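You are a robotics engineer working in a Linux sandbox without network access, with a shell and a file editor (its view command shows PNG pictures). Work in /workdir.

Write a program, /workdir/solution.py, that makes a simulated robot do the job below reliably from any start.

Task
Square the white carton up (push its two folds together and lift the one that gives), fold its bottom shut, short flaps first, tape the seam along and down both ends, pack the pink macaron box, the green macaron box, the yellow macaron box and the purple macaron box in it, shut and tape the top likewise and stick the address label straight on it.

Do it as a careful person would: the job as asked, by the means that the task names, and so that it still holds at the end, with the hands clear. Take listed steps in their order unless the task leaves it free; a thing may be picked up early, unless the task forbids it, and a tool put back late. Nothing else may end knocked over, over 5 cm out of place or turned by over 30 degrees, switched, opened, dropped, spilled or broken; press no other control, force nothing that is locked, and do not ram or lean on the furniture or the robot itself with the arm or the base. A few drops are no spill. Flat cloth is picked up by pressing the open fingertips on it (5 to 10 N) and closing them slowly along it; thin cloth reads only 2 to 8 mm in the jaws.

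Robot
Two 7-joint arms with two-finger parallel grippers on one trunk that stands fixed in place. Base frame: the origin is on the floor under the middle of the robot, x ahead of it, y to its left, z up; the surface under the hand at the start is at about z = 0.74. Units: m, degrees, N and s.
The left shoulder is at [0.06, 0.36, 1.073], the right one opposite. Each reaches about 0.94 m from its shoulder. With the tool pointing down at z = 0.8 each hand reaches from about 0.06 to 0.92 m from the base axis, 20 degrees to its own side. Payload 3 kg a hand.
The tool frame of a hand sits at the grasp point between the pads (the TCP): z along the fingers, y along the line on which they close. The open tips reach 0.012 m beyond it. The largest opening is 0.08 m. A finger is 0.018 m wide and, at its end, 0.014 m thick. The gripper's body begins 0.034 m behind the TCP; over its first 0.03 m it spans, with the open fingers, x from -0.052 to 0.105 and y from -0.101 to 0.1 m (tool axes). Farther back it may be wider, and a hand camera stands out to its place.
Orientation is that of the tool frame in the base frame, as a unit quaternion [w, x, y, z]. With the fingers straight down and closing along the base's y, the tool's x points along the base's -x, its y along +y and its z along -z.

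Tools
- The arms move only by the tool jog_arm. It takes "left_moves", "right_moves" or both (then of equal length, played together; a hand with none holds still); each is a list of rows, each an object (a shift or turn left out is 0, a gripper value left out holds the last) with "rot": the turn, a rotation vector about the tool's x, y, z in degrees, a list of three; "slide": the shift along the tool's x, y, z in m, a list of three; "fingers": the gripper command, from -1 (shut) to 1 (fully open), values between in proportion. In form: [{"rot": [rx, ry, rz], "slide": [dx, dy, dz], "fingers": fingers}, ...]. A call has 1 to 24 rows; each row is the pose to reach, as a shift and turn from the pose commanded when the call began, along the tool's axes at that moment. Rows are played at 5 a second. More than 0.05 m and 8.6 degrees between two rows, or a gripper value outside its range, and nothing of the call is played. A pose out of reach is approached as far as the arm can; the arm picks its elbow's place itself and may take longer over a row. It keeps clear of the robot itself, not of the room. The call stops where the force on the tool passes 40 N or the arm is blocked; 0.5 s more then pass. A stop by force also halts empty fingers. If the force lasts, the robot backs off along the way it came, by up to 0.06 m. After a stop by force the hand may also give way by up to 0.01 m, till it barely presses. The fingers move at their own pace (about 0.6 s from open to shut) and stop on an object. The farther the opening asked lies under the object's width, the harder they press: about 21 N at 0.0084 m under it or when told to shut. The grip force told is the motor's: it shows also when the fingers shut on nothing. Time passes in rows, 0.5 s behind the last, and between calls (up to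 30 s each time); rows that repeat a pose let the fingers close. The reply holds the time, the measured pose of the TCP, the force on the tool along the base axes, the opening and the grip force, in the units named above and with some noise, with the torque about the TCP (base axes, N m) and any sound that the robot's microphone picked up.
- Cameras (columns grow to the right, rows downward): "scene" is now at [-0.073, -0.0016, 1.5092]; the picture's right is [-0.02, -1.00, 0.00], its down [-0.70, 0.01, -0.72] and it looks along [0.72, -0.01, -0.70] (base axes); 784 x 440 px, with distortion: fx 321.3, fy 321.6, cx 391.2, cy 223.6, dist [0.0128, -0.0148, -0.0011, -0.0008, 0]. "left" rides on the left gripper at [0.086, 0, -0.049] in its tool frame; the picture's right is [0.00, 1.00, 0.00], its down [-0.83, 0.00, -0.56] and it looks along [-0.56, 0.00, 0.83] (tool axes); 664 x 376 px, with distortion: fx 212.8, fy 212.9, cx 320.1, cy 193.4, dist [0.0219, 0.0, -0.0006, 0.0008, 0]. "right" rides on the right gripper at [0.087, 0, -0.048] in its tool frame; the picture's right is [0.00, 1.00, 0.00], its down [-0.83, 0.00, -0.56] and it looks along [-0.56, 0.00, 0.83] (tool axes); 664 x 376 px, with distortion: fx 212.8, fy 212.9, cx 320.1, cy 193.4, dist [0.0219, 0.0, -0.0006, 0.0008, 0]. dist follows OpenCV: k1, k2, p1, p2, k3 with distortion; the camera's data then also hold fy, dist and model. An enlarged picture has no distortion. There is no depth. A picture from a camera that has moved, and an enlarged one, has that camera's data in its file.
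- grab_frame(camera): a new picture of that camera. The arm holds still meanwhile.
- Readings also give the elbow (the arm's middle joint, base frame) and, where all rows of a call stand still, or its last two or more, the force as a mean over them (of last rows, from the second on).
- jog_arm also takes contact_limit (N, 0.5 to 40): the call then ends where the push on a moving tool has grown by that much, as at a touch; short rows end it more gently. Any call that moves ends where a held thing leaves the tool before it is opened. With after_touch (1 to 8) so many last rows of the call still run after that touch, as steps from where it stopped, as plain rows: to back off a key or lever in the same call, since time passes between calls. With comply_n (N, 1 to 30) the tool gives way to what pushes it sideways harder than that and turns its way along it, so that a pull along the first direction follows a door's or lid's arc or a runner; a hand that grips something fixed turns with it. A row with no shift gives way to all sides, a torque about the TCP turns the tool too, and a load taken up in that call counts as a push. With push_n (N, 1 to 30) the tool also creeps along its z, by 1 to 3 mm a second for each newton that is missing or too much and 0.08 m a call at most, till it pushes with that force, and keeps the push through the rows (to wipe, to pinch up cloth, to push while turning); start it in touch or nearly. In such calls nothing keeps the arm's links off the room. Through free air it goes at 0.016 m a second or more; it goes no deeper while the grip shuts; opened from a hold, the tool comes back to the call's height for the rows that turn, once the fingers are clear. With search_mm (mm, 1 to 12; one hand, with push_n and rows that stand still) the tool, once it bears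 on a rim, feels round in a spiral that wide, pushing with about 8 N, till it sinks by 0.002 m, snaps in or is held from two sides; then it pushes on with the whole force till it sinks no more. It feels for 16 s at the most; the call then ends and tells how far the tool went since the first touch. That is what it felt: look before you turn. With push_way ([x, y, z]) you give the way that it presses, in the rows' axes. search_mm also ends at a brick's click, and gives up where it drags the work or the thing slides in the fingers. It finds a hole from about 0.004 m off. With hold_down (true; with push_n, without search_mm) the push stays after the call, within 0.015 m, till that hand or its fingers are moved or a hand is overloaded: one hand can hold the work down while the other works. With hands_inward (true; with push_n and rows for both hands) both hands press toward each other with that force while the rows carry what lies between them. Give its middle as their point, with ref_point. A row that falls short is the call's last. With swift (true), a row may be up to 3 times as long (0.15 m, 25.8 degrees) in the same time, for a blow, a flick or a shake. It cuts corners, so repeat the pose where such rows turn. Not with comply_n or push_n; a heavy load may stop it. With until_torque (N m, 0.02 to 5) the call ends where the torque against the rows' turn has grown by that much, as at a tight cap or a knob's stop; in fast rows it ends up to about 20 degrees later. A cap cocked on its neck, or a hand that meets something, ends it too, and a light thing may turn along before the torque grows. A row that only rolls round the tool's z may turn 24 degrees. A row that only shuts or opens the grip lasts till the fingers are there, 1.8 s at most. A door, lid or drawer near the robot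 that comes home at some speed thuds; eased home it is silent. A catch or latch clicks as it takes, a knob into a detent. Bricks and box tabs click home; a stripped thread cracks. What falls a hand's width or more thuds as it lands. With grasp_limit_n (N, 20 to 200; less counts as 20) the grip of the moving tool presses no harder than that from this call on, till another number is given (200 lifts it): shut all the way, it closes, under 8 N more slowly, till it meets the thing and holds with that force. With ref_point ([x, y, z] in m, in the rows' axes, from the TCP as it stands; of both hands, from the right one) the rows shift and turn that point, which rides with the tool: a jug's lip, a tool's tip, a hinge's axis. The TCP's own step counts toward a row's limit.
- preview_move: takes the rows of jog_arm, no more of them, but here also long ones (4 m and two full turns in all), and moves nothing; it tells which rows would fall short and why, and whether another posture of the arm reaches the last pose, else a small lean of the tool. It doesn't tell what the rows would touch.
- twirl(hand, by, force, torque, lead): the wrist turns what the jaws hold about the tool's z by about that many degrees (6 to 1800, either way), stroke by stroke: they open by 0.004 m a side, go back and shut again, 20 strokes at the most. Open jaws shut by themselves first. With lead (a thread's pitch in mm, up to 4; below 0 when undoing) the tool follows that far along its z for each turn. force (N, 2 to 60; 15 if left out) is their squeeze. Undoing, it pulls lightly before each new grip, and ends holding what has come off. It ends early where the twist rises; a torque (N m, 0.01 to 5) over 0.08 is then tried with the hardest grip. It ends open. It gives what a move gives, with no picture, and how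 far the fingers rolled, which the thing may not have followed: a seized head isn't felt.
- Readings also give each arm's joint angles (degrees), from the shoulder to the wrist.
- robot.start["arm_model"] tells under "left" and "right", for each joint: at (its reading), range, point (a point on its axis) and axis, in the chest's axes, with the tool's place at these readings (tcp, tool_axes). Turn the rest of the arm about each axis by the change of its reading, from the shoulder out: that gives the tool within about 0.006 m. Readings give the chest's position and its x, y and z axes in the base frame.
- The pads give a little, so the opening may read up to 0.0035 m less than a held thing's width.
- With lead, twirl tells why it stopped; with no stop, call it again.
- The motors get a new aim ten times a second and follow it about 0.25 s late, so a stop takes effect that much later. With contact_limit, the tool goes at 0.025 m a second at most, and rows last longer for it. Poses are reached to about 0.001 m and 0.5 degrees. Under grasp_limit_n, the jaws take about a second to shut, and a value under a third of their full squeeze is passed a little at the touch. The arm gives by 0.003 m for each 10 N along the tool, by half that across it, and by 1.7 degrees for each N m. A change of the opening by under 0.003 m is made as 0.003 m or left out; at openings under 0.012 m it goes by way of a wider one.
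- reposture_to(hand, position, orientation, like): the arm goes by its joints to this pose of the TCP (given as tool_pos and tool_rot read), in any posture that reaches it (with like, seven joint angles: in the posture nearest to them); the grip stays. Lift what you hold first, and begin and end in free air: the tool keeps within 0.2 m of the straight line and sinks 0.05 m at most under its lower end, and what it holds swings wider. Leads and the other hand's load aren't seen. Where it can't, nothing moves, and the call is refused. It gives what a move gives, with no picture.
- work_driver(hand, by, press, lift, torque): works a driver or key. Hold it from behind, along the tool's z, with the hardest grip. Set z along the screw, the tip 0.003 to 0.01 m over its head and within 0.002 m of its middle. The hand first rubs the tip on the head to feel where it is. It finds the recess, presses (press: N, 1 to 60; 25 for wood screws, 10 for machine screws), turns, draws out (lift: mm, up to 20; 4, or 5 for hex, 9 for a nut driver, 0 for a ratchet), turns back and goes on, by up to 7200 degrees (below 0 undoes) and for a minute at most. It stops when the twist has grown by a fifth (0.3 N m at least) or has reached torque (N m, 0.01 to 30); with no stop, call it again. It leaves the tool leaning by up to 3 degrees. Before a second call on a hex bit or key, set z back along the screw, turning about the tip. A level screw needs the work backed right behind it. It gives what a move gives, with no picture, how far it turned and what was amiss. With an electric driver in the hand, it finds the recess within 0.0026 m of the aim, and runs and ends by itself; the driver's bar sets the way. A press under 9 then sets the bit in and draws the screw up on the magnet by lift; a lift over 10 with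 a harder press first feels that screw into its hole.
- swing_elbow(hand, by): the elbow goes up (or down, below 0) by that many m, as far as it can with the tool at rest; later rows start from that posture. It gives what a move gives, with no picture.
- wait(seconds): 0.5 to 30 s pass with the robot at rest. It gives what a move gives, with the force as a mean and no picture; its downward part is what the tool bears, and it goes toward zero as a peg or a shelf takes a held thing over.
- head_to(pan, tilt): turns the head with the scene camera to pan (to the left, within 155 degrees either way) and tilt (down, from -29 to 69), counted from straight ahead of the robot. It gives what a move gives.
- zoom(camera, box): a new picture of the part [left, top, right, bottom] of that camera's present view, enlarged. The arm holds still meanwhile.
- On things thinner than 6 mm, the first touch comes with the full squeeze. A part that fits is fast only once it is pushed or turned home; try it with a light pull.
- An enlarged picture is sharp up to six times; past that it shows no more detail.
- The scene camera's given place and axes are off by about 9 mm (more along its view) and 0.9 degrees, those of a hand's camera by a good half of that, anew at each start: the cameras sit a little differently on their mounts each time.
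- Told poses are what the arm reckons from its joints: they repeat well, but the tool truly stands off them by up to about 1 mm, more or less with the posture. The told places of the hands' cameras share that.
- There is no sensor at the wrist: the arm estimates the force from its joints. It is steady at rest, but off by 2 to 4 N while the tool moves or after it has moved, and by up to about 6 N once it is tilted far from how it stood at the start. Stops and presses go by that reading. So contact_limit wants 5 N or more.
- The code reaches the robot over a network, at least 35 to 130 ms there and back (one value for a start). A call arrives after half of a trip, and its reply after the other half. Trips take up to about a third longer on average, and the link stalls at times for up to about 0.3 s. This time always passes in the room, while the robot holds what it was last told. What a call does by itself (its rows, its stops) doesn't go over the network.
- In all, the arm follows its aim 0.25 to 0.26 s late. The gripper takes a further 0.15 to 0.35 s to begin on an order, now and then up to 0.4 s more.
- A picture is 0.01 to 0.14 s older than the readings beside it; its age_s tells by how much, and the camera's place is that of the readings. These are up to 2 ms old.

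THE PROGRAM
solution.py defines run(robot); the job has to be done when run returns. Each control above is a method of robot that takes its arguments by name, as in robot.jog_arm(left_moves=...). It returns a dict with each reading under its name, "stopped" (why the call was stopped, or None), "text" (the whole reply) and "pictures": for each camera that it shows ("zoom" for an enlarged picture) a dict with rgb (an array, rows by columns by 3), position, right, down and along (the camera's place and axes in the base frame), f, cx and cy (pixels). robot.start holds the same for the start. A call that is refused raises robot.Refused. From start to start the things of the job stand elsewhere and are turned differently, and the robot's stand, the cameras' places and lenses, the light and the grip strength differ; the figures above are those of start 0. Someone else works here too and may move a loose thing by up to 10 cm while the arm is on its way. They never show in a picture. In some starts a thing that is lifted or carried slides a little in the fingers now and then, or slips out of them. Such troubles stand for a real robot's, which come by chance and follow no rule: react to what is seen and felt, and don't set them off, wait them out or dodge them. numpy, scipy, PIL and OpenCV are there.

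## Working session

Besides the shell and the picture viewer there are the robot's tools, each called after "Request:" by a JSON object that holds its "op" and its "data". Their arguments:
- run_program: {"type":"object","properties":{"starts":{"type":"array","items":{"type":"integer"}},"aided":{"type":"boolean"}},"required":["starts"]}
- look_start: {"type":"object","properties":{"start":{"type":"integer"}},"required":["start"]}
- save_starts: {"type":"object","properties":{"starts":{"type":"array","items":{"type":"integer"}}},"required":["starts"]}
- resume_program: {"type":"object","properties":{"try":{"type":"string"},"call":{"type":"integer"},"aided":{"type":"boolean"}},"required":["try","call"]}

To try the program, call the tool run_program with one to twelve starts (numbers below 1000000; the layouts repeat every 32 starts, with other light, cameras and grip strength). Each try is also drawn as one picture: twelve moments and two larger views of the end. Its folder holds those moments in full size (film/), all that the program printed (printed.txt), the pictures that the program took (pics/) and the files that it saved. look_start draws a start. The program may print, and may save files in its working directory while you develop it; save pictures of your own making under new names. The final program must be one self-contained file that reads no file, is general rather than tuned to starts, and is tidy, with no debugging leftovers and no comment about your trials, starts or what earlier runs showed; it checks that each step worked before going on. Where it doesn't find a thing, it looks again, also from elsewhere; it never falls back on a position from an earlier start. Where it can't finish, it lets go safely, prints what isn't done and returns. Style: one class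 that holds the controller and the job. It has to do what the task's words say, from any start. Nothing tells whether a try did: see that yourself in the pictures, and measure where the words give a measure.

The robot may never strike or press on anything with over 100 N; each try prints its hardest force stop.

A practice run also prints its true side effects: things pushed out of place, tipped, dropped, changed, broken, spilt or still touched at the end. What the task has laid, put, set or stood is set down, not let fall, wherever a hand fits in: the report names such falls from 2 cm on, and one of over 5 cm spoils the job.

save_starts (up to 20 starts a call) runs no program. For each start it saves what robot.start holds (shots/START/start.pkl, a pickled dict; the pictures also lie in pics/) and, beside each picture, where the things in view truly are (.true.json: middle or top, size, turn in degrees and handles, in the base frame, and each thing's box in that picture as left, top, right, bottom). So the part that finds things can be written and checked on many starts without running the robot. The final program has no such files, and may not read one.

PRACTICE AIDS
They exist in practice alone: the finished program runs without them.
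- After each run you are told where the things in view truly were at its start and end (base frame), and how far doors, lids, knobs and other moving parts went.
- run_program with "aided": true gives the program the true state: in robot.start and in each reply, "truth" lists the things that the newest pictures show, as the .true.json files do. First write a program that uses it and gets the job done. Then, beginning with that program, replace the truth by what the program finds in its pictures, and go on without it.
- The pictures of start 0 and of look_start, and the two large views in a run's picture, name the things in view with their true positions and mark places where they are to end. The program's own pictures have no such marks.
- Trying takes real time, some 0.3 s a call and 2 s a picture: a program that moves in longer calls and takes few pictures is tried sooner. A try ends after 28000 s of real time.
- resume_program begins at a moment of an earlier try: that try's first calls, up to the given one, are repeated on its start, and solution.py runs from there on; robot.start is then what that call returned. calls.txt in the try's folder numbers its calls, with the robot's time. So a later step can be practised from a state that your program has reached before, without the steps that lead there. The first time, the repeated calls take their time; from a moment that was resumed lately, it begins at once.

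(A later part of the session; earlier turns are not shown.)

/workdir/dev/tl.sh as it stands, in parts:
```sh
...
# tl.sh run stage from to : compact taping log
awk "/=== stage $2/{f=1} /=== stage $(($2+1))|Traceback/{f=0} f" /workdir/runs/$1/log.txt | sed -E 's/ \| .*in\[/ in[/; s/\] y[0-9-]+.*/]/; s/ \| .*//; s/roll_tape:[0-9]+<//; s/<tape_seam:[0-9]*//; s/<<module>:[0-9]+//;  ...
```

Request:
{"op": "run_program", "data": {"starts": [0,39,42,34,45,11,14,8], "aided": true}}

```text
start 0: the program ran to its end; ended at 631 s after 340 calls; force stops 0; side effects: pc carton back top is still touched; pc carton front top is still touched; pc gun is still touched; picture: runs/036_start0/film.png
truly, at the start (base frame, m): white carton middle [0.615, 0.119, 0.742], turned -71.0 degrees; pink macaron box middle [0.623, 0.31, 0.762], turned -176.0 degrees; white carton inside top [0.568, 0.103, 0.823], turned -71.0 degrees; green macaron box middle [0.604, 0.462, 0.762], turned -57.0 degrees; yellow macaron box middle [0.685, -0.491, 0.762], turned -63.0 degrees; purple macaron box middle [0.852, -0.442, 0.762], turned 114.0 degrees; address label middle [0.795, 0.37, 0.815], turned -111.0 degrees; white carton back bottom flap middle [0.575, -0.063, 0.751], turned to 0.0 degrees (shut 90.0, open 0.0); red tape gun middle [0.677, -0.237, 0.769], turned -3.0 degrees; white carton back wall middle [0.667, -0.032, 0.751], turned to 178.0 degrees (shut 90.0, open 0.0); white carton front bottom flap middle [0.524, 0.088, 0.742], turned to 0.0 degrees (shut 90.0, open 0.0); white carton left bottom flap middle [0.517, 0.123, 0.748], turned to 0.0 degrees (shut 90.0, open 0.0); white carton back top flap middle [0.758, -0.002, 0.751], turned to 0.0 degrees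 (shut 90.0, open 0.0); rose topped shell middle [0.62, 0.755, 0.76], turned -90.0 degrees; shell saucer middle [0.62, 0.755, 0.742], turned -90.0 degrees; white carton left wall middle [0.604, 0.152, 0.748], turned to 2.0 degrees (shut 90.0, open 0.0)
truly, at the end (base frame, m): white carton middle [0.603, 0.081, 0.797], turned -12.0 degrees; pink macaron box middle [0.676, -0.017, 0.77], turned 78.0 degrees; white carton inside top [0.585, 0.001, 0.748], turned -12.0 degrees; green macaron box middle [0.501, 0.017, 0.77], turned -101.0 degrees; address label middle [0.795, 0.37, 0.815], turned -111.0 degrees; white carton left top flap middle [0.514, 0.019, 0.849], turned to 89.7 degrees (shut 90.0, open 0.0); red tape gun middle [0.827, -0.119, 0.955], turned -154.0 degrees; white carton left wall middle [0.474, 0.026, 0.797], turned to 87.6 degrees (shut 90.0, open 0.0); white carton front top flap middle [0.594, 0.041, 0.853], turned to 90.0 degrees (shut 90.0, open 0.0); white carton back top flap middle [0.582, -0.04, 0.853], turned to 89.9 degrees (shut 90.0, open 0.0); white carton left bottom flap middle [0.514, 0.019, 0.745], turned to 89.7 degrees (shut 90.0, open 0.0); white carton back wall middle [0.574, -0.08, 0.797], turned to 92.4 degrees (shut 90.0, open 0.0); white carton front bottom flap middle [0.594, 0.041, 0.742], turned to 90.0 degrees (shut 90.0, open 0.0); white carton back bottom flap middle [0.582, -0.04, 0.742], turned to 90.0 degrees (shut 90.0, open 0.0); leaflet middle [1.067, 0.01, 0.873], turned -89.0 degrees
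truly, parts that move: white carton back bottom flap turns from 90 (shut) to 0 (open) degrees: 0 at the start, -78.3 to 90.3 on the way, 90 at the end; white carton back wall turns from 90 (shut) to 0 (open) degrees: 178 at the start, 53.9 to 178 on the way, 92.4 at the end; white carton front bottom flap turns from 90 (shut) to 0 (open) degrees: 0 at the start, -77.8 to 90.3 on the way, 90 at the end; white carton left bottom flap turns from 90 (shut) to 0 (open) degrees: 0 at the start, 0 to 120.9 on the way, 89.7 at the end; white carton back top flap turns from 90 (shut) to 0 (open) degrees: 0 at the start, -87.6 to 90.2 on the way, 89.9 at the end; white carton left wall turns from 90 (shut) to 0 (open) degrees: 2 at the start, 2 to 126.1 on the way, 87.6 at the end; white carton left top flap turns from 90 (shut) to 0 (open) degrees: 0 at the start, -99.1 to 121.6 on the way, 89.7 at the end; white carton front top flap turns from 90 (shut) to 0 (open) degrees: 0 at the start, -86.6 to 90.2 on the way, 90 at the end
The hands could not go clear: the right hand fell short of its goal
Stopped because the right hand fell short of its goal. Not done: tape the top; stick the label on

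start 39: the program ran to its end; ended at 375 s after 247 calls; force stops 0; side effects: none; picture: runs/036_start39/film.png
truly, at the start (base frame, m): white carton middle [0.601, 0.049, 0.742], turned -70.0 degrees; pink macaron box middle [0.585, 0.241, 0.762], turned 14.0 degrees; white carton inside top [0.554, 0.032, 0.823], turned -70.0 degrees; green macaron box middle [0.658, 0.39, 0.762], turned -125.0 degrees; yellow macaron box middle [0.55, -0.47, 0.762], turned -67.0 degrees; purple macaron box middle [0.719, -0.553, 0.762], turned 176.0 degrees; address label middle [0.789, 0.334, 0.815], turned -111.0 degrees; red tape gun middle [0.646, -0.286, 0.769], turned -5.0 degrees; white carton back wall middle [0.656, -0.101, 0.751], turned to 178.0 degrees (shut 90.0, open 0.0); white carton back bottom flap middle [0.565, -0.134, 0.751], turned to 0.0 degrees (shut 90.0, open 0.0); white carton back top flap middle [0.746, -0.068, 0.751], turned to 0.0 degrees (shut 90.0, open 0.0); label feeder middle [0.814, 0.324, 0.777], turned -111.0 degrees; white carton left top flap middle [0.676, 0.114, 0.748], turned to 0.0 degrees (shut 90.0, open 0.0); white carton left wall middle [0.589, 0.082, 0.748], turned to 2.0 degrees (shut 90.0, open 0.0); white carton front bottom flap middle [0.511, 0.016, 0.742], turned to 0.0 degrees (shut 90.0, open 0.0); white carton front top flap middle [0.692, 0.082, 0.742], turned to 0.0 degrees (shut 90.0, open 0.0)
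truly, at the end (base frame, m): white carton middle [0.559, 0.098, 0.876], turned 171.0 degrees; pink macaron box middle [0.585, 0.241, 0.762], turned 14.0 degrees; white carton inside top [0.546, 0.017, 0.926], turned 171.0 degrees; green macaron box middle [0.658, 0.39, 0.762], turned -125.0 degrees; yellow macaron box middle [0.55, -0.47, 0.762], turned -67.0 degrees; purple macaron box middle [0.719, -0.516, 0.762], turned 176.0 degrees; address label middle [0.789, 0.334, 0.815], turned -111.0 degrees; white carton front bottom flap middle [0.554, 0.066, 0.957], turned to 53.1 degrees (shut 90.0, open 0.0); white carton back bottom flap middle [0.532, -0.03, 0.957], turned to 52.9 degrees (shut 90.0, open 0.0); white carton right bottom flap middle [0.468, 0.029, 0.929], turned to 88.8 degrees (shut 90.0, open 0.0); white carton back wall middle [0.527, -0.062, 0.876], turned to 92.4 degrees (shut 90.0, open 0.0); white carton left bottom flap middle [0.619, 0.007, 0.929], turned to 88.8 degrees (shut 90.0, open 0.0); white carton right wall middle [0.428, 0.037, 0.876], turned to 87.6 degrees (shut 90.0, open 0.0); red tape gun middle [0.646, -0.282, 0.769], turned -5.0 degrees; white carton front top flap middle [0.559, 0.098, 0.78], turned to 0.5 degrees (shut 90.0, open 0.0); white carton left wall middle [0.658, -0.001, 0.876], turned to 87.6 degrees (shut 90.0, open 0.0)
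truly, parts that move: white carton back wall turns from 90 (shut) to 0 (open) degrees: 178 at the start, 54.1 to 178 on the way, 92.4 at the end; white carton back bottom flap turns from 90 (shut) to 0 (open) degrees: 0 at the start, -78.3 to 90 on the way, 52.9 at the end; white carton back top flap turns from 90 (shut) to 0 (open) degrees: 0 at the start, -0.2 to 2.5 on the way, 1.5 at the end; white carton left top flap turns from 90 (shut) to 0 (open) degrees: 0 at the start, 0 to 0 on the way, 0 at the end; white carton left wall turns from 90 (shut) to 0 (open) degrees: 2 at the start, 2 to 125.9 on the way, 87.6 at the end; white carton front bottom flap turns from 90 (shut) to 0 (open) degrees: 0 at the start, -78.9 to 90.1 on the way, 53.1 at the end; white carton front top flap turns from 90 (shut) to 0 (open) degrees: 0 at the start, -0.1 to 1.6 on the way, 0.5 at the end; white carton left bottom flap turns from 90 (shut) to 0 (open) degrees: 0 at the start, 0 to 124 on the way, 88.8 at the end
Stopped because the tape does not take. Not done: tape the bottom; turn the carton upright; pack the boxes; fold the top shut; tape the top; stick the label on

start 42: the program ran to its end; ended at 809 s after 463 calls; force stops 0; side effects: none; picture: runs/036_start42/film.png
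truly, at the start (base frame, m): white carton middle [0.645, 0.18, 0.742], turned -90.0 degrees; pink macaron box middle [0.64, 0.382, 0.762], turned -63.0 degrees; white carton inside top [0.595, 0.18, 0.823], turned -90.0 degrees; green macaron box middle [0.566, 0.515, 0.762], turned -15.0 degrees; yellow macaron box middle [0.591, -0.398, 0.762], turned 63.0 degrees; purple macaron box middle [0.851, -0.033, 0.762], turned -86.0 degrees; address label middle [0.755, 0.4, 0.815], turned -90.0 degrees; red tape gun middle [0.664, -0.201, 0.769], turned 2.0 degrees; white carton left bottom flap middle [0.553, 0.215, 0.748], turned to 0.0 degrees (shut 90.0, open 0.0); white carton right bottom flap middle [0.553, -0.015, 0.745], turned to -0.0 degrees (shut 90.0, open 0.0); white carton back wall middle [0.645, 0.02, 0.751], turned to 178.0 degrees (shut 90.0, open 0.0); white carton back bottom flap middle [0.549, 0.02, 0.751], turned to 0.0 degrees (shut 90.0, open 0.0); white carton front bottom flap middle [0.549, 0.18, 0.742], turned to 0.0 degrees (shut 90.0, open 0.0); white carton back top flap middle [0.741, 0.02, 0.751], turned to 0.0 degrees (shut 90.0, open 0.0); white carton left wall middle [0.645, 0.215, 0.748], turned to 2.0 degrees (shut 90.0, open 0.0); label feeder middle [0.781, 0.4, 0.777], turned -90.0 degrees
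truly, at the end (base frame, m): white carton middle [0.566, 0.092, 0.797], turned -13.0 degrees; pink macaron box middle [0.634, -0.009, 0.77], turned -103.0 degrees; white carton inside top [0.548, 0.012, 0.748], turned -13.0 degrees; green macaron box middle [0.464, 0.03, 0.77], turned -102.0 degrees; purple macaron box middle [0.511, 0.02, 0.77], turned -102.0 degrees; address label middle [0.559, 0.045, 0.855], turned -105.0 degrees; white carton front top flap middle [0.557, 0.052, 0.853], turned to 90.0 degrees (shut 90.0, open 0.0); white carton back top flap middle [0.546, -0.03, 0.853], turned to 90.0 degrees (shut 90.0, open 0.0); white carton left top flap middle [0.477, 0.029, 0.849], turned to 89.8 degrees (shut 90.0, open 0.0); white carton back wall middle [0.537, -0.069, 0.797], turned to 92.4 degrees (shut 90.0, open 0.0); red tape gun middle [0.665, -0.202, 0.769], turned 1.0 degrees; white carton right top flap middle [0.625, -0.007, 0.849], turned to 89.8 degrees (shut 90.0, open 0.0); white carton left wall middle [0.437, 0.036, 0.797], turned to 87.6 degrees (shut 90.0, open 0.0); white carton right wall middle [0.665, -0.014, 0.797], turned to 87.6 degrees (shut 90.0, open 0.0); label feeder middle [0.781, 0.4, 0.777], turned -90.0 degrees
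truly, parts that move: white carton left bottom flap turns from 90 (shut) to 0 (open) degrees: 0 at the start, 0 to 120 on the way, 89.7 at the end; white carton right bottom flap turns from 90 (shut) to 0 (open) degrees: -0 at the start, -0 to 120.9 on the way, 89.7 at the end; white carton back wall turns from 90 (shut) to 0 (open) degrees: 178 at the start, 53.9 to 178 on the way, 92.4 at the end; white carton back bottom flap turns from 90 (shut) to 0 (open) degrees: 0 at the start, -77.7 to 90.3 on the way, 90 at the end; white carton front bottom flap turns from 90 (shut) to 0 (open) degrees: 0 at the start, -77.6 to 90.3 on the way, 90 at the end; white carton back top flap turns from 90 (shut) to 0 (open) degrees: 0 at the start, -86.7 to 90.3 on the way, 90 at the end; white carton left wall turns from 90 (shut) to 0 (open) degrees: 2 at the start, 2 to 126.1 on the way, 87.6 at the end; white carton left top flap turns from 90 (shut) to 0 (open) degrees: 0 at the start, -98.7 to 121.6 on the way, 89.8 at the end
The carton is packed, taped and labelled.

start 34: the program ran to its end; ended at 299 s after 170 calls; force stops 0; side effects: none; picture: runs/036_start34/film.png
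truly, at the start (base frame, m): white carton middle [0.588, 0.138, 0.742], turned -77.0 degrees; pink macaron box middle [0.527, 0.317, 0.762], turned -11.0 degrees; white carton inside top [0.539, 0.127, 0.823], turned -77.0 degrees; green macaron box middle [0.498, 0.463, 0.762], turned -13.0 degrees; yellow macaron box middle [0.526, -0.461, 0.762], turned -39.0 degrees; purple macaron box middle [0.66, -0.462, 0.762], turned 112.0 degrees; address label middle [0.712, 0.384, 0.815], turned -105.0 degrees; label feeder middle [0.737, 0.378, 0.777], turned -105.0 degrees; white carton left wall middle [0.58, 0.172, 0.748], turned to 2.0 degrees (shut 90.0, open 0.0); white carton left top flap middle [0.67, 0.193, 0.748], turned to 0.0 degrees (shut 90.0, open 0.0); white carton left bottom flap middle [0.49, 0.151, 0.748], turned to 0.0 degrees (shut 90.0, open 0.0); white carton back bottom flap middle [0.531, -0.04, 0.751], turned to 0.0 degrees (shut 90.0, open 0.0); red tape gun middle [0.665, -0.256, 0.769], turned 0.0 degrees; white carton front top flap middle [0.681, 0.16, 0.742], turned to 0.0 degrees (shut 90.0, open 0.0); white carton front bottom flap middle [0.494, 0.116, 0.742], turned to 0.0 degrees (shut 90.0, open 0.0); white carton back wall middle [0.624, -0.018, 0.751], turned to 178.0 degrees (shut 90.0, open 0.0)
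truly, at the end (base frame, m): white carton middle [0.529, 0.117, 0.876], turned 168.0 degrees; pink macaron box middle [0.49, 0.404, 0.762], turned -13.0 degrees; white carton inside top [0.512, 0.037, 0.926], turned 168.0 degrees; green macaron box middle [0.498, 0.463, 0.762], turned -13.0 degrees; yellow macaron box middle [0.526, -0.461, 0.762], turned -39.0 degrees; purple macaron box middle [0.66, -0.462, 0.762], turned 112.0 degrees; address label middle [0.712, 0.384, 0.815], turned -105.0 degrees; white carton front bottom flap middle [0.521, 0.077, 0.933], turned to 88.5 degrees (shut 90.0, open 0.0); white carton right bottom flap middle [0.434, 0.051, 0.928], turned to 89.7 degrees (shut 90.0, open 0.0); white carton left bottom flap middle [0.584, 0.023, 0.928], turned to 89.7 degrees (shut 90.0, open 0.0); white carton back bottom flap middle [0.497, -0.002, 0.933], turned to 88.3 degrees (shut 90.0, open 0.0); white carton back wall middle [0.489, -0.042, 0.876], turned to 92.4 degrees (shut 90.0, open 0.0); white carton right wall middle [0.394, 0.061, 0.876], turned to 87.6 degrees (shut 90.0, open 0.0); white carton left wall middle [0.623, 0.013, 0.876], turned to 87.6 degrees (shut 90.0, open 0.0); white carton front top flap middle [0.529, 0.116, 0.78], turned to 0.6 degrees (shut 90.0, open 0.0); red tape gun middle [0.666, -0.257, 0.769], turned 0.0 degrees
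truly, parts that move: white carton left wall turns from 90 (shut) to 0 (open) degrees: 2 at the start, 2 to 125.8 on the way, 87.6 at the end; white carton left top flap turns from 90 (shut) to 0 (open) degrees: 0 at the start, 0 to 0 on the way, 0 at the end; white carton left bottom flap turns from 90 (shut) to 0 (open) degrees: 0 at the start, 0 to 118.9 on the way, 89.7 at the end; white carton back bottom flap turns from 90 (shut) to 0 (open) degrees: 0 at the start, -78.7 to 90.3 on the way, 88.3 at the end; white carton front top flap turns from 90 (shut) to 0 (open) degrees: 0 at the start, -0.2 to 1.4 on the way, 0.6 at the end; white carton front bottom flap turns from 90 (shut) to 0 (open) degrees: 0 at the start, -78.3 to 90.2 on the way, 88.5 at the end; white carton back wall turns from 90 (shut) to 0 (open) degrees: 178 at the start, 54.2 to 178 on the way, 92.4 at the end; white carton right bottom flap turns from 90 (shut) to 0 (open) degrees: -0 at the start, -0 to 124.3 on the way, 89.7 at the end
Stopped because the roller does not meet the carton. Not done: tape the bottom; turn the carton upright; pack the boxes; fold the top shut; tape the top; stick the label on

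start 45: the program ran to its end; ended at 57 s after 40 calls; force stops 0; side effects: none; picture: runs/036_start45/film.png
truly, at the start (base frame, m): white carton middle [0.695, 0.13, 0.742], turned -90.0 degrees; pink macaron box middle [0.796, 0.456, 0.762], turned -3.0 degrees; white carton inside top [0.645, 0.13, 0.823], turned -90.0 degrees; green macaron box middle [0.658, 0.355, 0.762], turned -176.0 degrees; yellow macaron box middle [0.835, -0.44, 0.762], turned -38.0 degrees; purple macaron box middle [0.728, -0.408, 0.762], turned 88.0 degrees; address label middle [0.805, 0.35, 0.815], turned -90.0 degrees; red tape gun middle [0.714, -0.251, 0.769], turned 2.0 degrees; white carton right bottom flap middle [0.603, -0.065, 0.745], turned to -0.0 degrees (shut 90.0, open 0.0); white carton right wall middle [0.695, -0.065, 0.745], turned to 2.0 degrees (shut 90.0, open 0.0); white carton back bottom flap middle [0.599, -0.03, 0.751], turned to 0.0 degrees (shut 90.0, open 0.0); white carton back wall middle [0.695, -0.03, 0.751], turned to 178.0 degrees (shut 90.0, open 0.0); white carton back top flap middle [0.791, -0.03, 0.751], turned to 0.0 degrees (shut 90.0, open 0.0); rose topped shell middle [0.62, 0.755, 0.76], turned -90.0 degrees; shell saucer middle [0.62, 0.755, 0.742], turned -90.0 degrees; white carton front bottom flap middle [0.599, 0.13, 0.742], turned to 0.0 degrees (shut 90.0, open 0.0)
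truly, at the end (base frame, m): white carton middle [0.695, 0.13, 0.742], turned -90.0 degrees; pink macaron box middle [0.796, 0.456, 0.762], turned -3.0 degrees; white carton inside top [0.645, 0.13, 0.823], turned -90.0 degrees; green macaron box middle [0.658, 0.355, 0.762], turned -176.0 degrees; yellow macaron box middle [0.835, -0.44, 0.762], turned -38.0 degrees; purple macaron box middle [0.728, -0.408, 0.762], turned 88.0 degrees; address label middle [0.805, 0.35, 0.815], turned -90.0 degrees; white carton left bottom flap middle [0.602, 0.165, 0.748], turned to 0.0 degrees (shut 90.0, open 0.0); red tape gun middle [0.714, -0.251, 0.769], turned 2.0 degrees; white carton front bottom flap middle [0.599, 0.13, 0.742], turned to 0.0 degrees (shut 90.0, open 0.0); white carton left wall middle [0.695, 0.165, 0.748], turned to 2.0 degrees (shut 90.0, open 0.0); white carton right bottom flap middle [0.603, -0.065, 0.745], turned to -0.0 degrees (shut 90.0, open 0.0)
truly, parts that move: white carton right bottom flap turns from 90 (shut) to 0 (open) degrees: -0 at the start, -0 to -0 on the way, -0 at the end; white carton right wall turns from 90 (shut) to 0 (open) degrees: 2 at the start, 2 to 2 on the way, 2 at the end; white carton back bottom flap turns from 90 (shut) to 0 (open) degrees: 0 at the start, 0 to 0 on the way, 0 at the end; white carton back wall turns from 90 (shut) to 0 (open) degrees: 178 at the start, 178 to 178 on the way, 178 at the end; white carton back top flap turns from 90 (shut) to 0 (open) degrees: 0 at the start, 0 to 0 on the way, 0 at the end; white carton front bottom flap turns from 90 (shut) to 0 (open) degrees: 0 at the start, 0 to 0 on the way, 0 at the end; white carton left bottom flap turns from 90 (shut) to 0 (open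) degrees: 0 at the start, 0 to 0 on the way, 0 at the end; white carton left wall turns from 90 (shut) to 0 (open) degrees: 2 at the start, 2 to 2 on the way, 2 at the end
Stopped because these things are not to be seen: yellow. Not done: square the carton up; fold its bottom shut; tape the bottom; turn the carton upright; pack the boxes; fold the top shut; tape the top; stick the label on

start 11: the program ran to its end; ended at 481 s after 268 calls; force stops 0; side effects: none; picture: runs/036_start11/film.png
truly, at the start (base frame, m): white carton middle [0.645, 0.03, 0.742], turned -90.0 degrees; pink macaron box middle [0.575, 0.212, 0.762], turned 1.0 degrees; white carton inside top [0.595, 0.03, 0.823], turned -90.0 degrees; green macaron box middle [0.63, 0.317, 0.762], turned 36.0 degrees; yellow macaron box middle [0.592, -0.57, 0.762], turned -168.0 degrees; purple macaron box middle [0.776, -0.511, 0.762], turned -175.0 degrees; address label middle [0.755, 0.25, 0.815], turned -90.0 degrees; white carton right bottom flap middle [0.553, -0.165, 0.745], turned to -0.0 degrees (shut 90.0, open 0.0); white carton back bottom flap middle [0.549, -0.13, 0.751], turned to 0.0 degrees (shut 90.0, open 0.0); white carton back wall middle [0.645, -0.13, 0.751], turned to 178.0 degrees (shut 90.0, open 0.0); red tape gun middle [0.664, -0.351, 0.769], turned 2.0 degrees; label feeder middle [0.781, 0.25, 0.777], turned -90.0 degrees; white carton back top flap middle [0.741, -0.13, 0.751], turned to 0.0 degrees (shut 90.0, open 0.0); white carton left wall middle [0.645, 0.065, 0.748], turned to 2.0 degrees (shut 90.0, open 0.0); white carton left bottom flap middle [0.553, 0.065, 0.748], turned to 0.0 degrees (shut 90.0, open 0.0); white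 carton front bottom flap middle [0.549, 0.03, 0.742], turned to 0.0 degrees (shut 90.0, open 0.0)
truly, at the end (base frame, m): white carton middle [0.571, -0.002, 0.797], turned -15.0 degrees; pink macaron box middle [0.575, 0.212, 0.762], turned 1.0 degrees; white carton inside top [0.55, -0.081, 0.748], turned -15.0 degrees; green macaron box middle [0.629, 0.315, 0.762], turned 36.0 degrees; yellow macaron box middle [0.592, -0.57, 0.762], turned -168.0 degrees; purple macaron box middle [0.776, -0.511, 0.762], turned -175.0 degrees; address label middle [0.755, 0.25, 0.815], turned -90.0 degrees; white carton back top flap middle [0.528, -0.191, 0.881], turned to -47.5 degrees (shut 90.0, open 0.0); white carton right top flap middle [0.7, -0.118, 0.872], turned to -56.2 degrees (shut 90.0, open 0.0); white carton back wall middle [0.536, -0.162, 0.797], turned to 92.4 degrees (shut 90.0, open 0.0); white carton front top flap middle [0.578, 0.027, 0.88], turned to -47.6 degrees (shut 90.0, open 0.0); white carton left top flap middle [0.407, -0.046, 0.872], turned to -56.7 degrees (shut 90.0, open 0.0); white carton right wall middle [0.666, -0.111, 0.797], turned to 87.6 degrees (shut 90.0, open 0.0); red tape gun middle [0.666, -0.351, 0.769], turned 1.0 degrees; white carton left wall middle [0.44, -0.053, 0.797], turned to 87.6 degrees (shut 90.0, open 0.0); white carton back bottom flap middle [0.546, -0.123, 0.742], turned to 90.0 degrees (shut 90.0, open 0.0)
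truly, parts that move: white carton right bottom flap turns from 90 (shut) to 0 (open) degrees: -0 at the start, -0 to 125 on the way, 89.9 at the end; white carton back bottom flap turns from 90 (shut) to 0 (open) degrees: 0 at the start, -78.4 to 90.3 on the way, 90 at the end; white carton back wall turns from 90 (shut) to 0 (open) degrees: 178 at the start, 53.9 to 178 on the way, 92.4 at the end; white carton back top flap turns from 90 (shut) to 0 (open) degrees: 0 at the start, -86.7 to 2.5 on the way, -47.5 at the end; white carton left wall turns from 90 (shut) to 0 (open) degrees: 2 at the start, 2 to 126.1 on the way, 87.6 at the end; white carton left bottom flap turns from 90 (shut) to 0 (open) degrees: 0 at the start, 0 to 118.7 on the way, 89.9 at the end; white carton front bottom flap turns from 90 (shut) to 0 (open) degrees: 0 at the start, -78 to 90.3 on the way, 90.1 at the end; white carton right wall turns from 90 (shut) to 0 (open) degrees: 2 at the start, 2 to 126.1 on the way, 87.6 at the end
Stopped because the pink box is not in the carton. Not done: pack the boxes; fold the top shut; tape the top; stick the label on

start 14: the program ran to its end; ended at 117 s after 70 calls; force stops 0; side effects: none; picture: runs/036_start14/film.png
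truly, at the start (base frame, m): white carton middle [0.646, 0.055, 0.742], turned -91.0 degrees; pink macaron box middle [0.454, 0.331, 0.762], turned -114.0 degrees; white carton inside top [0.596, 0.055, 0.823], turned -91.0 degrees; green macaron box middle [0.577, 0.42, 0.762], turned -112.0 degrees; yellow macaron box middle [0.484, -0.486, 0.762], turned -44.0 degrees; purple macaron box middle [0.746, -0.431, 0.762], turned 8.0 degrees; address label middle [0.705, 0.3, 0.815], turned -90.0 degrees; white carton back bottom flap middle [0.547, -0.104, 0.751], turned to 0.0 degrees (shut 90.0, open 0.0); white carton back wall middle [0.644, -0.105, 0.751], turned to 178.0 degrees (shut 90.0, open 0.0); red tape gun middle [0.614, -0.301, 0.769], turned 2.0 degrees; white carton back top flap middle [0.74, -0.106, 0.751], turned to 0.0 degrees (shut 90.0, open 0.0); white carton front bottom flap middle [0.549, 0.056, 0.742], turned to 0.0 degrees (shut 90.0, open 0.0); white carton left bottom flap middle [0.554, 0.091, 0.748], turned to 0.0 degrees (shut 90.0, open 0.0); white carton left wall middle [0.646, 0.09, 0.748], turned to 2.0 degrees (shut 90.0, open 0.0); label feeder middle [0.731, 0.3, 0.777], turned -90.0 degrees; white carton front top flap middle [0.742, 0.054, 0.742], turned to 0.0 degrees (shut 90.0, open 0.0)
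truly, at the end (base frame, m): white carton middle [0.453, 0.048, 0.876], turned -115.0 degrees; pink macaron box middle [0.454, 0.331, 0.762], turned -114.0 degrees; white carton inside top [0.527, 0.013, 0.926], turned -115.0 degrees; green macaron box middle [0.577, 0.42, 0.762], turned -112.0 degrees; yellow macaron box middle [0.484, -0.486, 0.762], turned -44.0 degrees; purple macaron box middle [0.746, -0.431, 0.762], turned 8.0 degrees; address label middle [0.705, 0.3, 0.815], turned -90.0 degrees; white carton left bottom flap middle [0.577, 0.119, 0.969], turned to 0.0 degrees (shut 90.0, open 0.0); white carton right bottom flap middle [0.477, -0.092, 0.969], turned to 0.4 degrees (shut 90.0, open 0.0); white carton front bottom flap middle [0.453, 0.048, 0.973], turned to 0.1 degrees (shut 90.0, open 0.0); white carton left wall middle [0.577, 0.119, 0.876], turned to 90.1 degrees (shut 90.0, open 0.0); white carton back bottom flap middle [0.601, -0.021, 0.973], turned to 0.0 degrees (shut 90.0, open 0.0); white carton right wall middle [0.477, -0.092, 0.876], turned to 90.1 degrees (shut 90.0, open 0.0); white carton back wall middle [0.601, -0.021, 0.876], turned to 89.9 degrees (shut 90.0, open 0.0); red tape gun middle [0.614, -0.301, 0.769], turned 2.0 degrees; white carton left top flap middle [0.577, 0.119, 0.784], turned to 0.0 degrees (shut 90.0, open 0.0)
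truly, parts that move: white carton back bottom flap turns from 90 (shut) to 0 (open) degrees: 0 at the start, 0 to 0 on the way, 0 at the end; white carton back wall turns from 90 (shut) to 0 (open) degrees: 178 at the start, 54.2 to 178 on the way, 89.9 at the end; white carton back top flap turns from 90 (shut) to 0 (open) degrees: 0 at the start, 0 to 0.4 on the way, 0.4 at the end; white carton front bottom flap turns from 90 (shut) to 0 (open) degrees: 0 at the start, 0 to 0.1 on the way, 0.1 at the end; white carton left bottom flap turns from 90 (shut) to 0 (open) degrees: 0 at the start, 0 to 0 on the way, 0 at the end; white carton left wall turns from 90 (shut) to 0 (open) degrees: 2 at the start, 2 to 125.8 on the way, 90.1 at the end; white carton front top flap turns from 90 (shut) to 0 (open) degrees: 0 at the start, -0.3 to 0.1 on the way, -0.3 at the end; white carton right bottom flap turns from 90 (shut) to 0 (open) degrees: -0 at the start, -0 to 0.4 on the way, 0.4 at the end
Stopped because the left hand fell short of its goal. Not done: fold its bottom shut; tape the bottom; turn the carton upright; pack the boxes; fold the top shut; tape the top; stick the label on

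start 8: the program ran to its end; ended at 33 s after 23 calls; force stops 0; side effects: none; picture: runs/036_start8/film.png
truly, at the start (base frame, m): white carton middle [0.709, 0.001, 0.742], turned -86.0 degrees; pink macaron box middle [0.535, 0.394, 0.762], turned 100.0 degrees; white carton inside top [0.659, -0.003, 0.823], turned -86.0 degrees; green macaron box middle [0.739, 0.284, 0.762], turned 70.0 degrees; yellow macaron box middle [0.61, -0.595, 0.762], turned -164.0 degrees; purple macaron box middle [0.681, -0.473, 0.762], turned 0.0 degrees; address label middle [0.843, 0.246, 0.815], turned -94.0 degrees; white carton back bottom flap middle [0.625, -0.166, 0.751], turned to 0.0 degrees (shut 90.0, open 0.0); white carton right bottom flap middle [0.631, -0.2, 0.745], turned to -0.0 degrees (shut 90.0, open 0.0); red tape gun middle [0.64, -0.333, 0.769], turned -15.0 degrees; white carton back wall middle [0.721, -0.158, 0.751], turned to 178.0 degrees (shut 90.0, open 0.0); white carton left bottom flap middle [0.614, 0.029, 0.748], turned to 0.0 degrees (shut 90.0, open 0.0); label feeder middle [0.869, 0.244, 0.777], turned -94.0 degrees; white carton left wall middle [0.706, 0.036, 0.748], turned to 2.0 degrees (shut 90.0, open 0.0); white carton front bottom flap middle [0.612, -0.006, 0.742], turned to 0.0 degrees (shut 90.0, open 0.0); white carton left top flap middle [0.798, 0.043, 0.748], turned to 0.0 degrees (shut 90.0, open 0.0)
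truly, at the end (base frame, m): white carton middle [0.709, 0.001, 0.742], turned -86.0 degrees; pink macaron box middle [0.535, 0.394, 0.762], turned 100.0 degrees; white carton inside top [0.659, -0.003, 0.823], turned -86.0 degrees; green macaron box middle [0.739, 0.284, 0.762], turned 70.0 degrees; yellow macaron box middle [0.61, -0.595, 0.762], turned -164.0 degrees; purple macaron box middle [0.681, -0.473, 0.762], turned 0.0 degrees; address label middle [0.843, 0.246, 0.815], turned -94.0 degrees; red tape gun middle [0.64, -0.333, 0.769], turned -15.0 degrees; white carton right bottom flap middle [0.631, -0.2, 0.745], turned to -0.0 degrees (shut 90.0, open 0.0); white carton back bottom flap middle [0.625, -0.166, 0.751], turned to 0.0 degrees (shut 90.0, open 0.0); white carton right wall middle [0.724, -0.193, 0.745], turned to 2.0 degrees (shut 90.0, open 0.0); white carton back wall middle [0.721, -0.158, 0.751], turned to 178.0 degrees (shut 90.0, open 0.0)
truly, parts that move: white carton back bottom flap turns from 90 (shut) to 0 (open) degrees: 0 at the start, 0 to 0 on the way, 0 at the end; white carton right bottom flap turns from 90 (shut) to 0 (open) degrees: -0 at the start, -0 to -0 on the way, -0 at the end; white carton back wall turns from 90 (shut) to 0 (open) degrees: 178 at the start, 178 to 178 on the way, 178 at the end; white carton left bottom flap turns from 90 (shut) to 0 (open) degrees: 0 at the start, 0 to 0 on the way, 0 at the end; white carton left wall turns from 90 (shut) to 0 (open) degrees: 2 at the start, 2 to 2 on the way, 2 at the end; white carton front bottom flap turns from 90 (shut) to 0 (open) degrees: 0 at the start, 0 to 0 on the way, 0 at the end; white carton left top flap turns from 90 (shut) to 0 (open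) degrees: 0 at the start, 0 to 0 on the way, 0 at the end; white carton back top flap turns from 90 (shut) to 0 (open) degrees: 0 at the start, 0 to 0 on the way, 0 at the end
Stopped because these things are not to be seen: flat. Not done: square the carton up; fold its bottom shut; tape the bottom; turn the carton upright; pack the boxes; fold the top shut; tape the top; stick the label on
```

```bash
cd /workdir/dev
R=/workdir/runs; f() { sed -E 's/ \| .*//; s/<<module>:[0-9]+//; s/:[0-9]+//g; s/heard://; s/ g[0-9]+ / /; s/roll_tape<//' | cut -c1-150; }; awk '/=== stage 6/{f=1} /Traceback|raise |\^\^|~~|File /{next} f' $R/036_start0/log.txt | f | head -40
```

```text
=== stage 6 after call 323 t=592 wall=1372
#324 t598 hold_seam<tape_seam L[514 18 920] F[0 2 1] o50
#325 t600 hold_seam<tape_seam L[515 17 869] F[-2 1 11] o49
  carton True 0.65 [ 3 90 90 90 96] moved [0 0] 0 err [0 1] -0.0
#327 t604 take_gun<bring_gun l F[-4 2 12] R[636 -252 884] F[2 0 0] o60
  sight gun ['right'] True 0.91 moved [0 0] err [-1  0] 0
#329 t606 take_gun<bring_gun l F[-1 0 9] R[636 -251 817] F[0 0 0] o60
#330 t607 take_gun<bring_gun l F[-2 1 11] R[636 -251 773] F[1 0 0] o60
#331 t609 take_hold<take_gun l F[-2 1 11] R[636 -251 773] F[1 -1 -1] o22
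  held [-0.9  0.1] 0.84
#333 t610 bring_gun<tape_seam l F[-3 2 11] R[636 -251 808] F[1 -1 -5] o22 T[0.2 0.4 -0.1] gun[-3 1 5] t7
#334 t614 bring_gun<tape_seam l F[-2 1 11] R[637 -252 997] F[1 1 -5] o22 T[0.1 0.5 -0.2] gun[-4 1 4] t7
#335 t619 bring_gun<tape_seam l F[-2 1 11] R[728 -190 1091] F[0 4 -4] o22 T[0.7 0.2 -0.2] gun[-4 1 4] t94
#336 t622 bring_gun<tape_seam l F[-2 1 11] R[791 -45 1076] F[-1 4 -4] o22 T[0.7 -0. -0.3] gun[-4 1 3] t97
  held [0.1 6.9] 0.78
#338 t626 tape_seam l F[-2 3 12] R[896 -68 928] F[-1 4 -4] o22 T[0.5 -0.2 -0.3] gun[-4 1 -3] t90
    self.move_one(RIGHT, self.roller_at(end + 0.027, 0.01, far_tilt), self.roller_at(end + 0.023, -TAIL, far_tilt), speed=0.08, spin=30)
    return self.move(**{hand: way}, **options)
    self.require(may_stop, trouble)
RuntimeError: the right hand fell short of its goal

#339 t628 let_go l F[-2 1 11] R[896 -69 993] F[0 4 -4] o22 T[0.7 -0.4 -0.4] gun[-4 1 -3] t90
#340 t631 put_down<let_go l F[-2 1 11] R[836 -113 1000] F[0 4 -6] o22 T[0.7 0.1 -0.1] gun[-4 1 -2] t80
```

```bash
cd /workdir/dev; ls; wc -l head.py geo.py ctl.py see.py find.py job.py dbg.py
```

```text
core.py
ctl.py
dbg.py
dry.py
dry2.py
dry3.py
dryall.sh
e1.py
e10.py
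e11.py
e12.py
e13.py
e14.py
e15.py
e16.py
e17.py
e18.py
e2.py
e3.py
e4.py
e5.py
e6.py
e7.py
e8.py
e9.py
el.py
elmax.py
find.py
geo.py
gl.sh
head.py
ik.py
job.py
job_027.bak
job_028.bak
job_029.bak
job_033.bak
lay.py
ld.py
mk.py
mk.sh
mont.py
off.py
pr.sh
see.py
see0.py
t1.py
t10.py
t11.py
t12.py
t13.py
t14.py
t15.py
t16.py
t17.py
t18.py
t19.py
t2.py
t20.py
t21.py
t22.py
t23.py
t24.py
t25.py
t26.py
t27.py
t3.py
t4.py
t5.py
t6.py
t7.py
t8.py
t9.py
tl.sh
vw.py
x1.py
x2.py
x3.py
x4.py
x5.py
  108 head.py
  123 geo.py
  127 ctl.py
  118 see.py
  206 find.py
  716 job.py
  137 dbg.py
 1535 total
```

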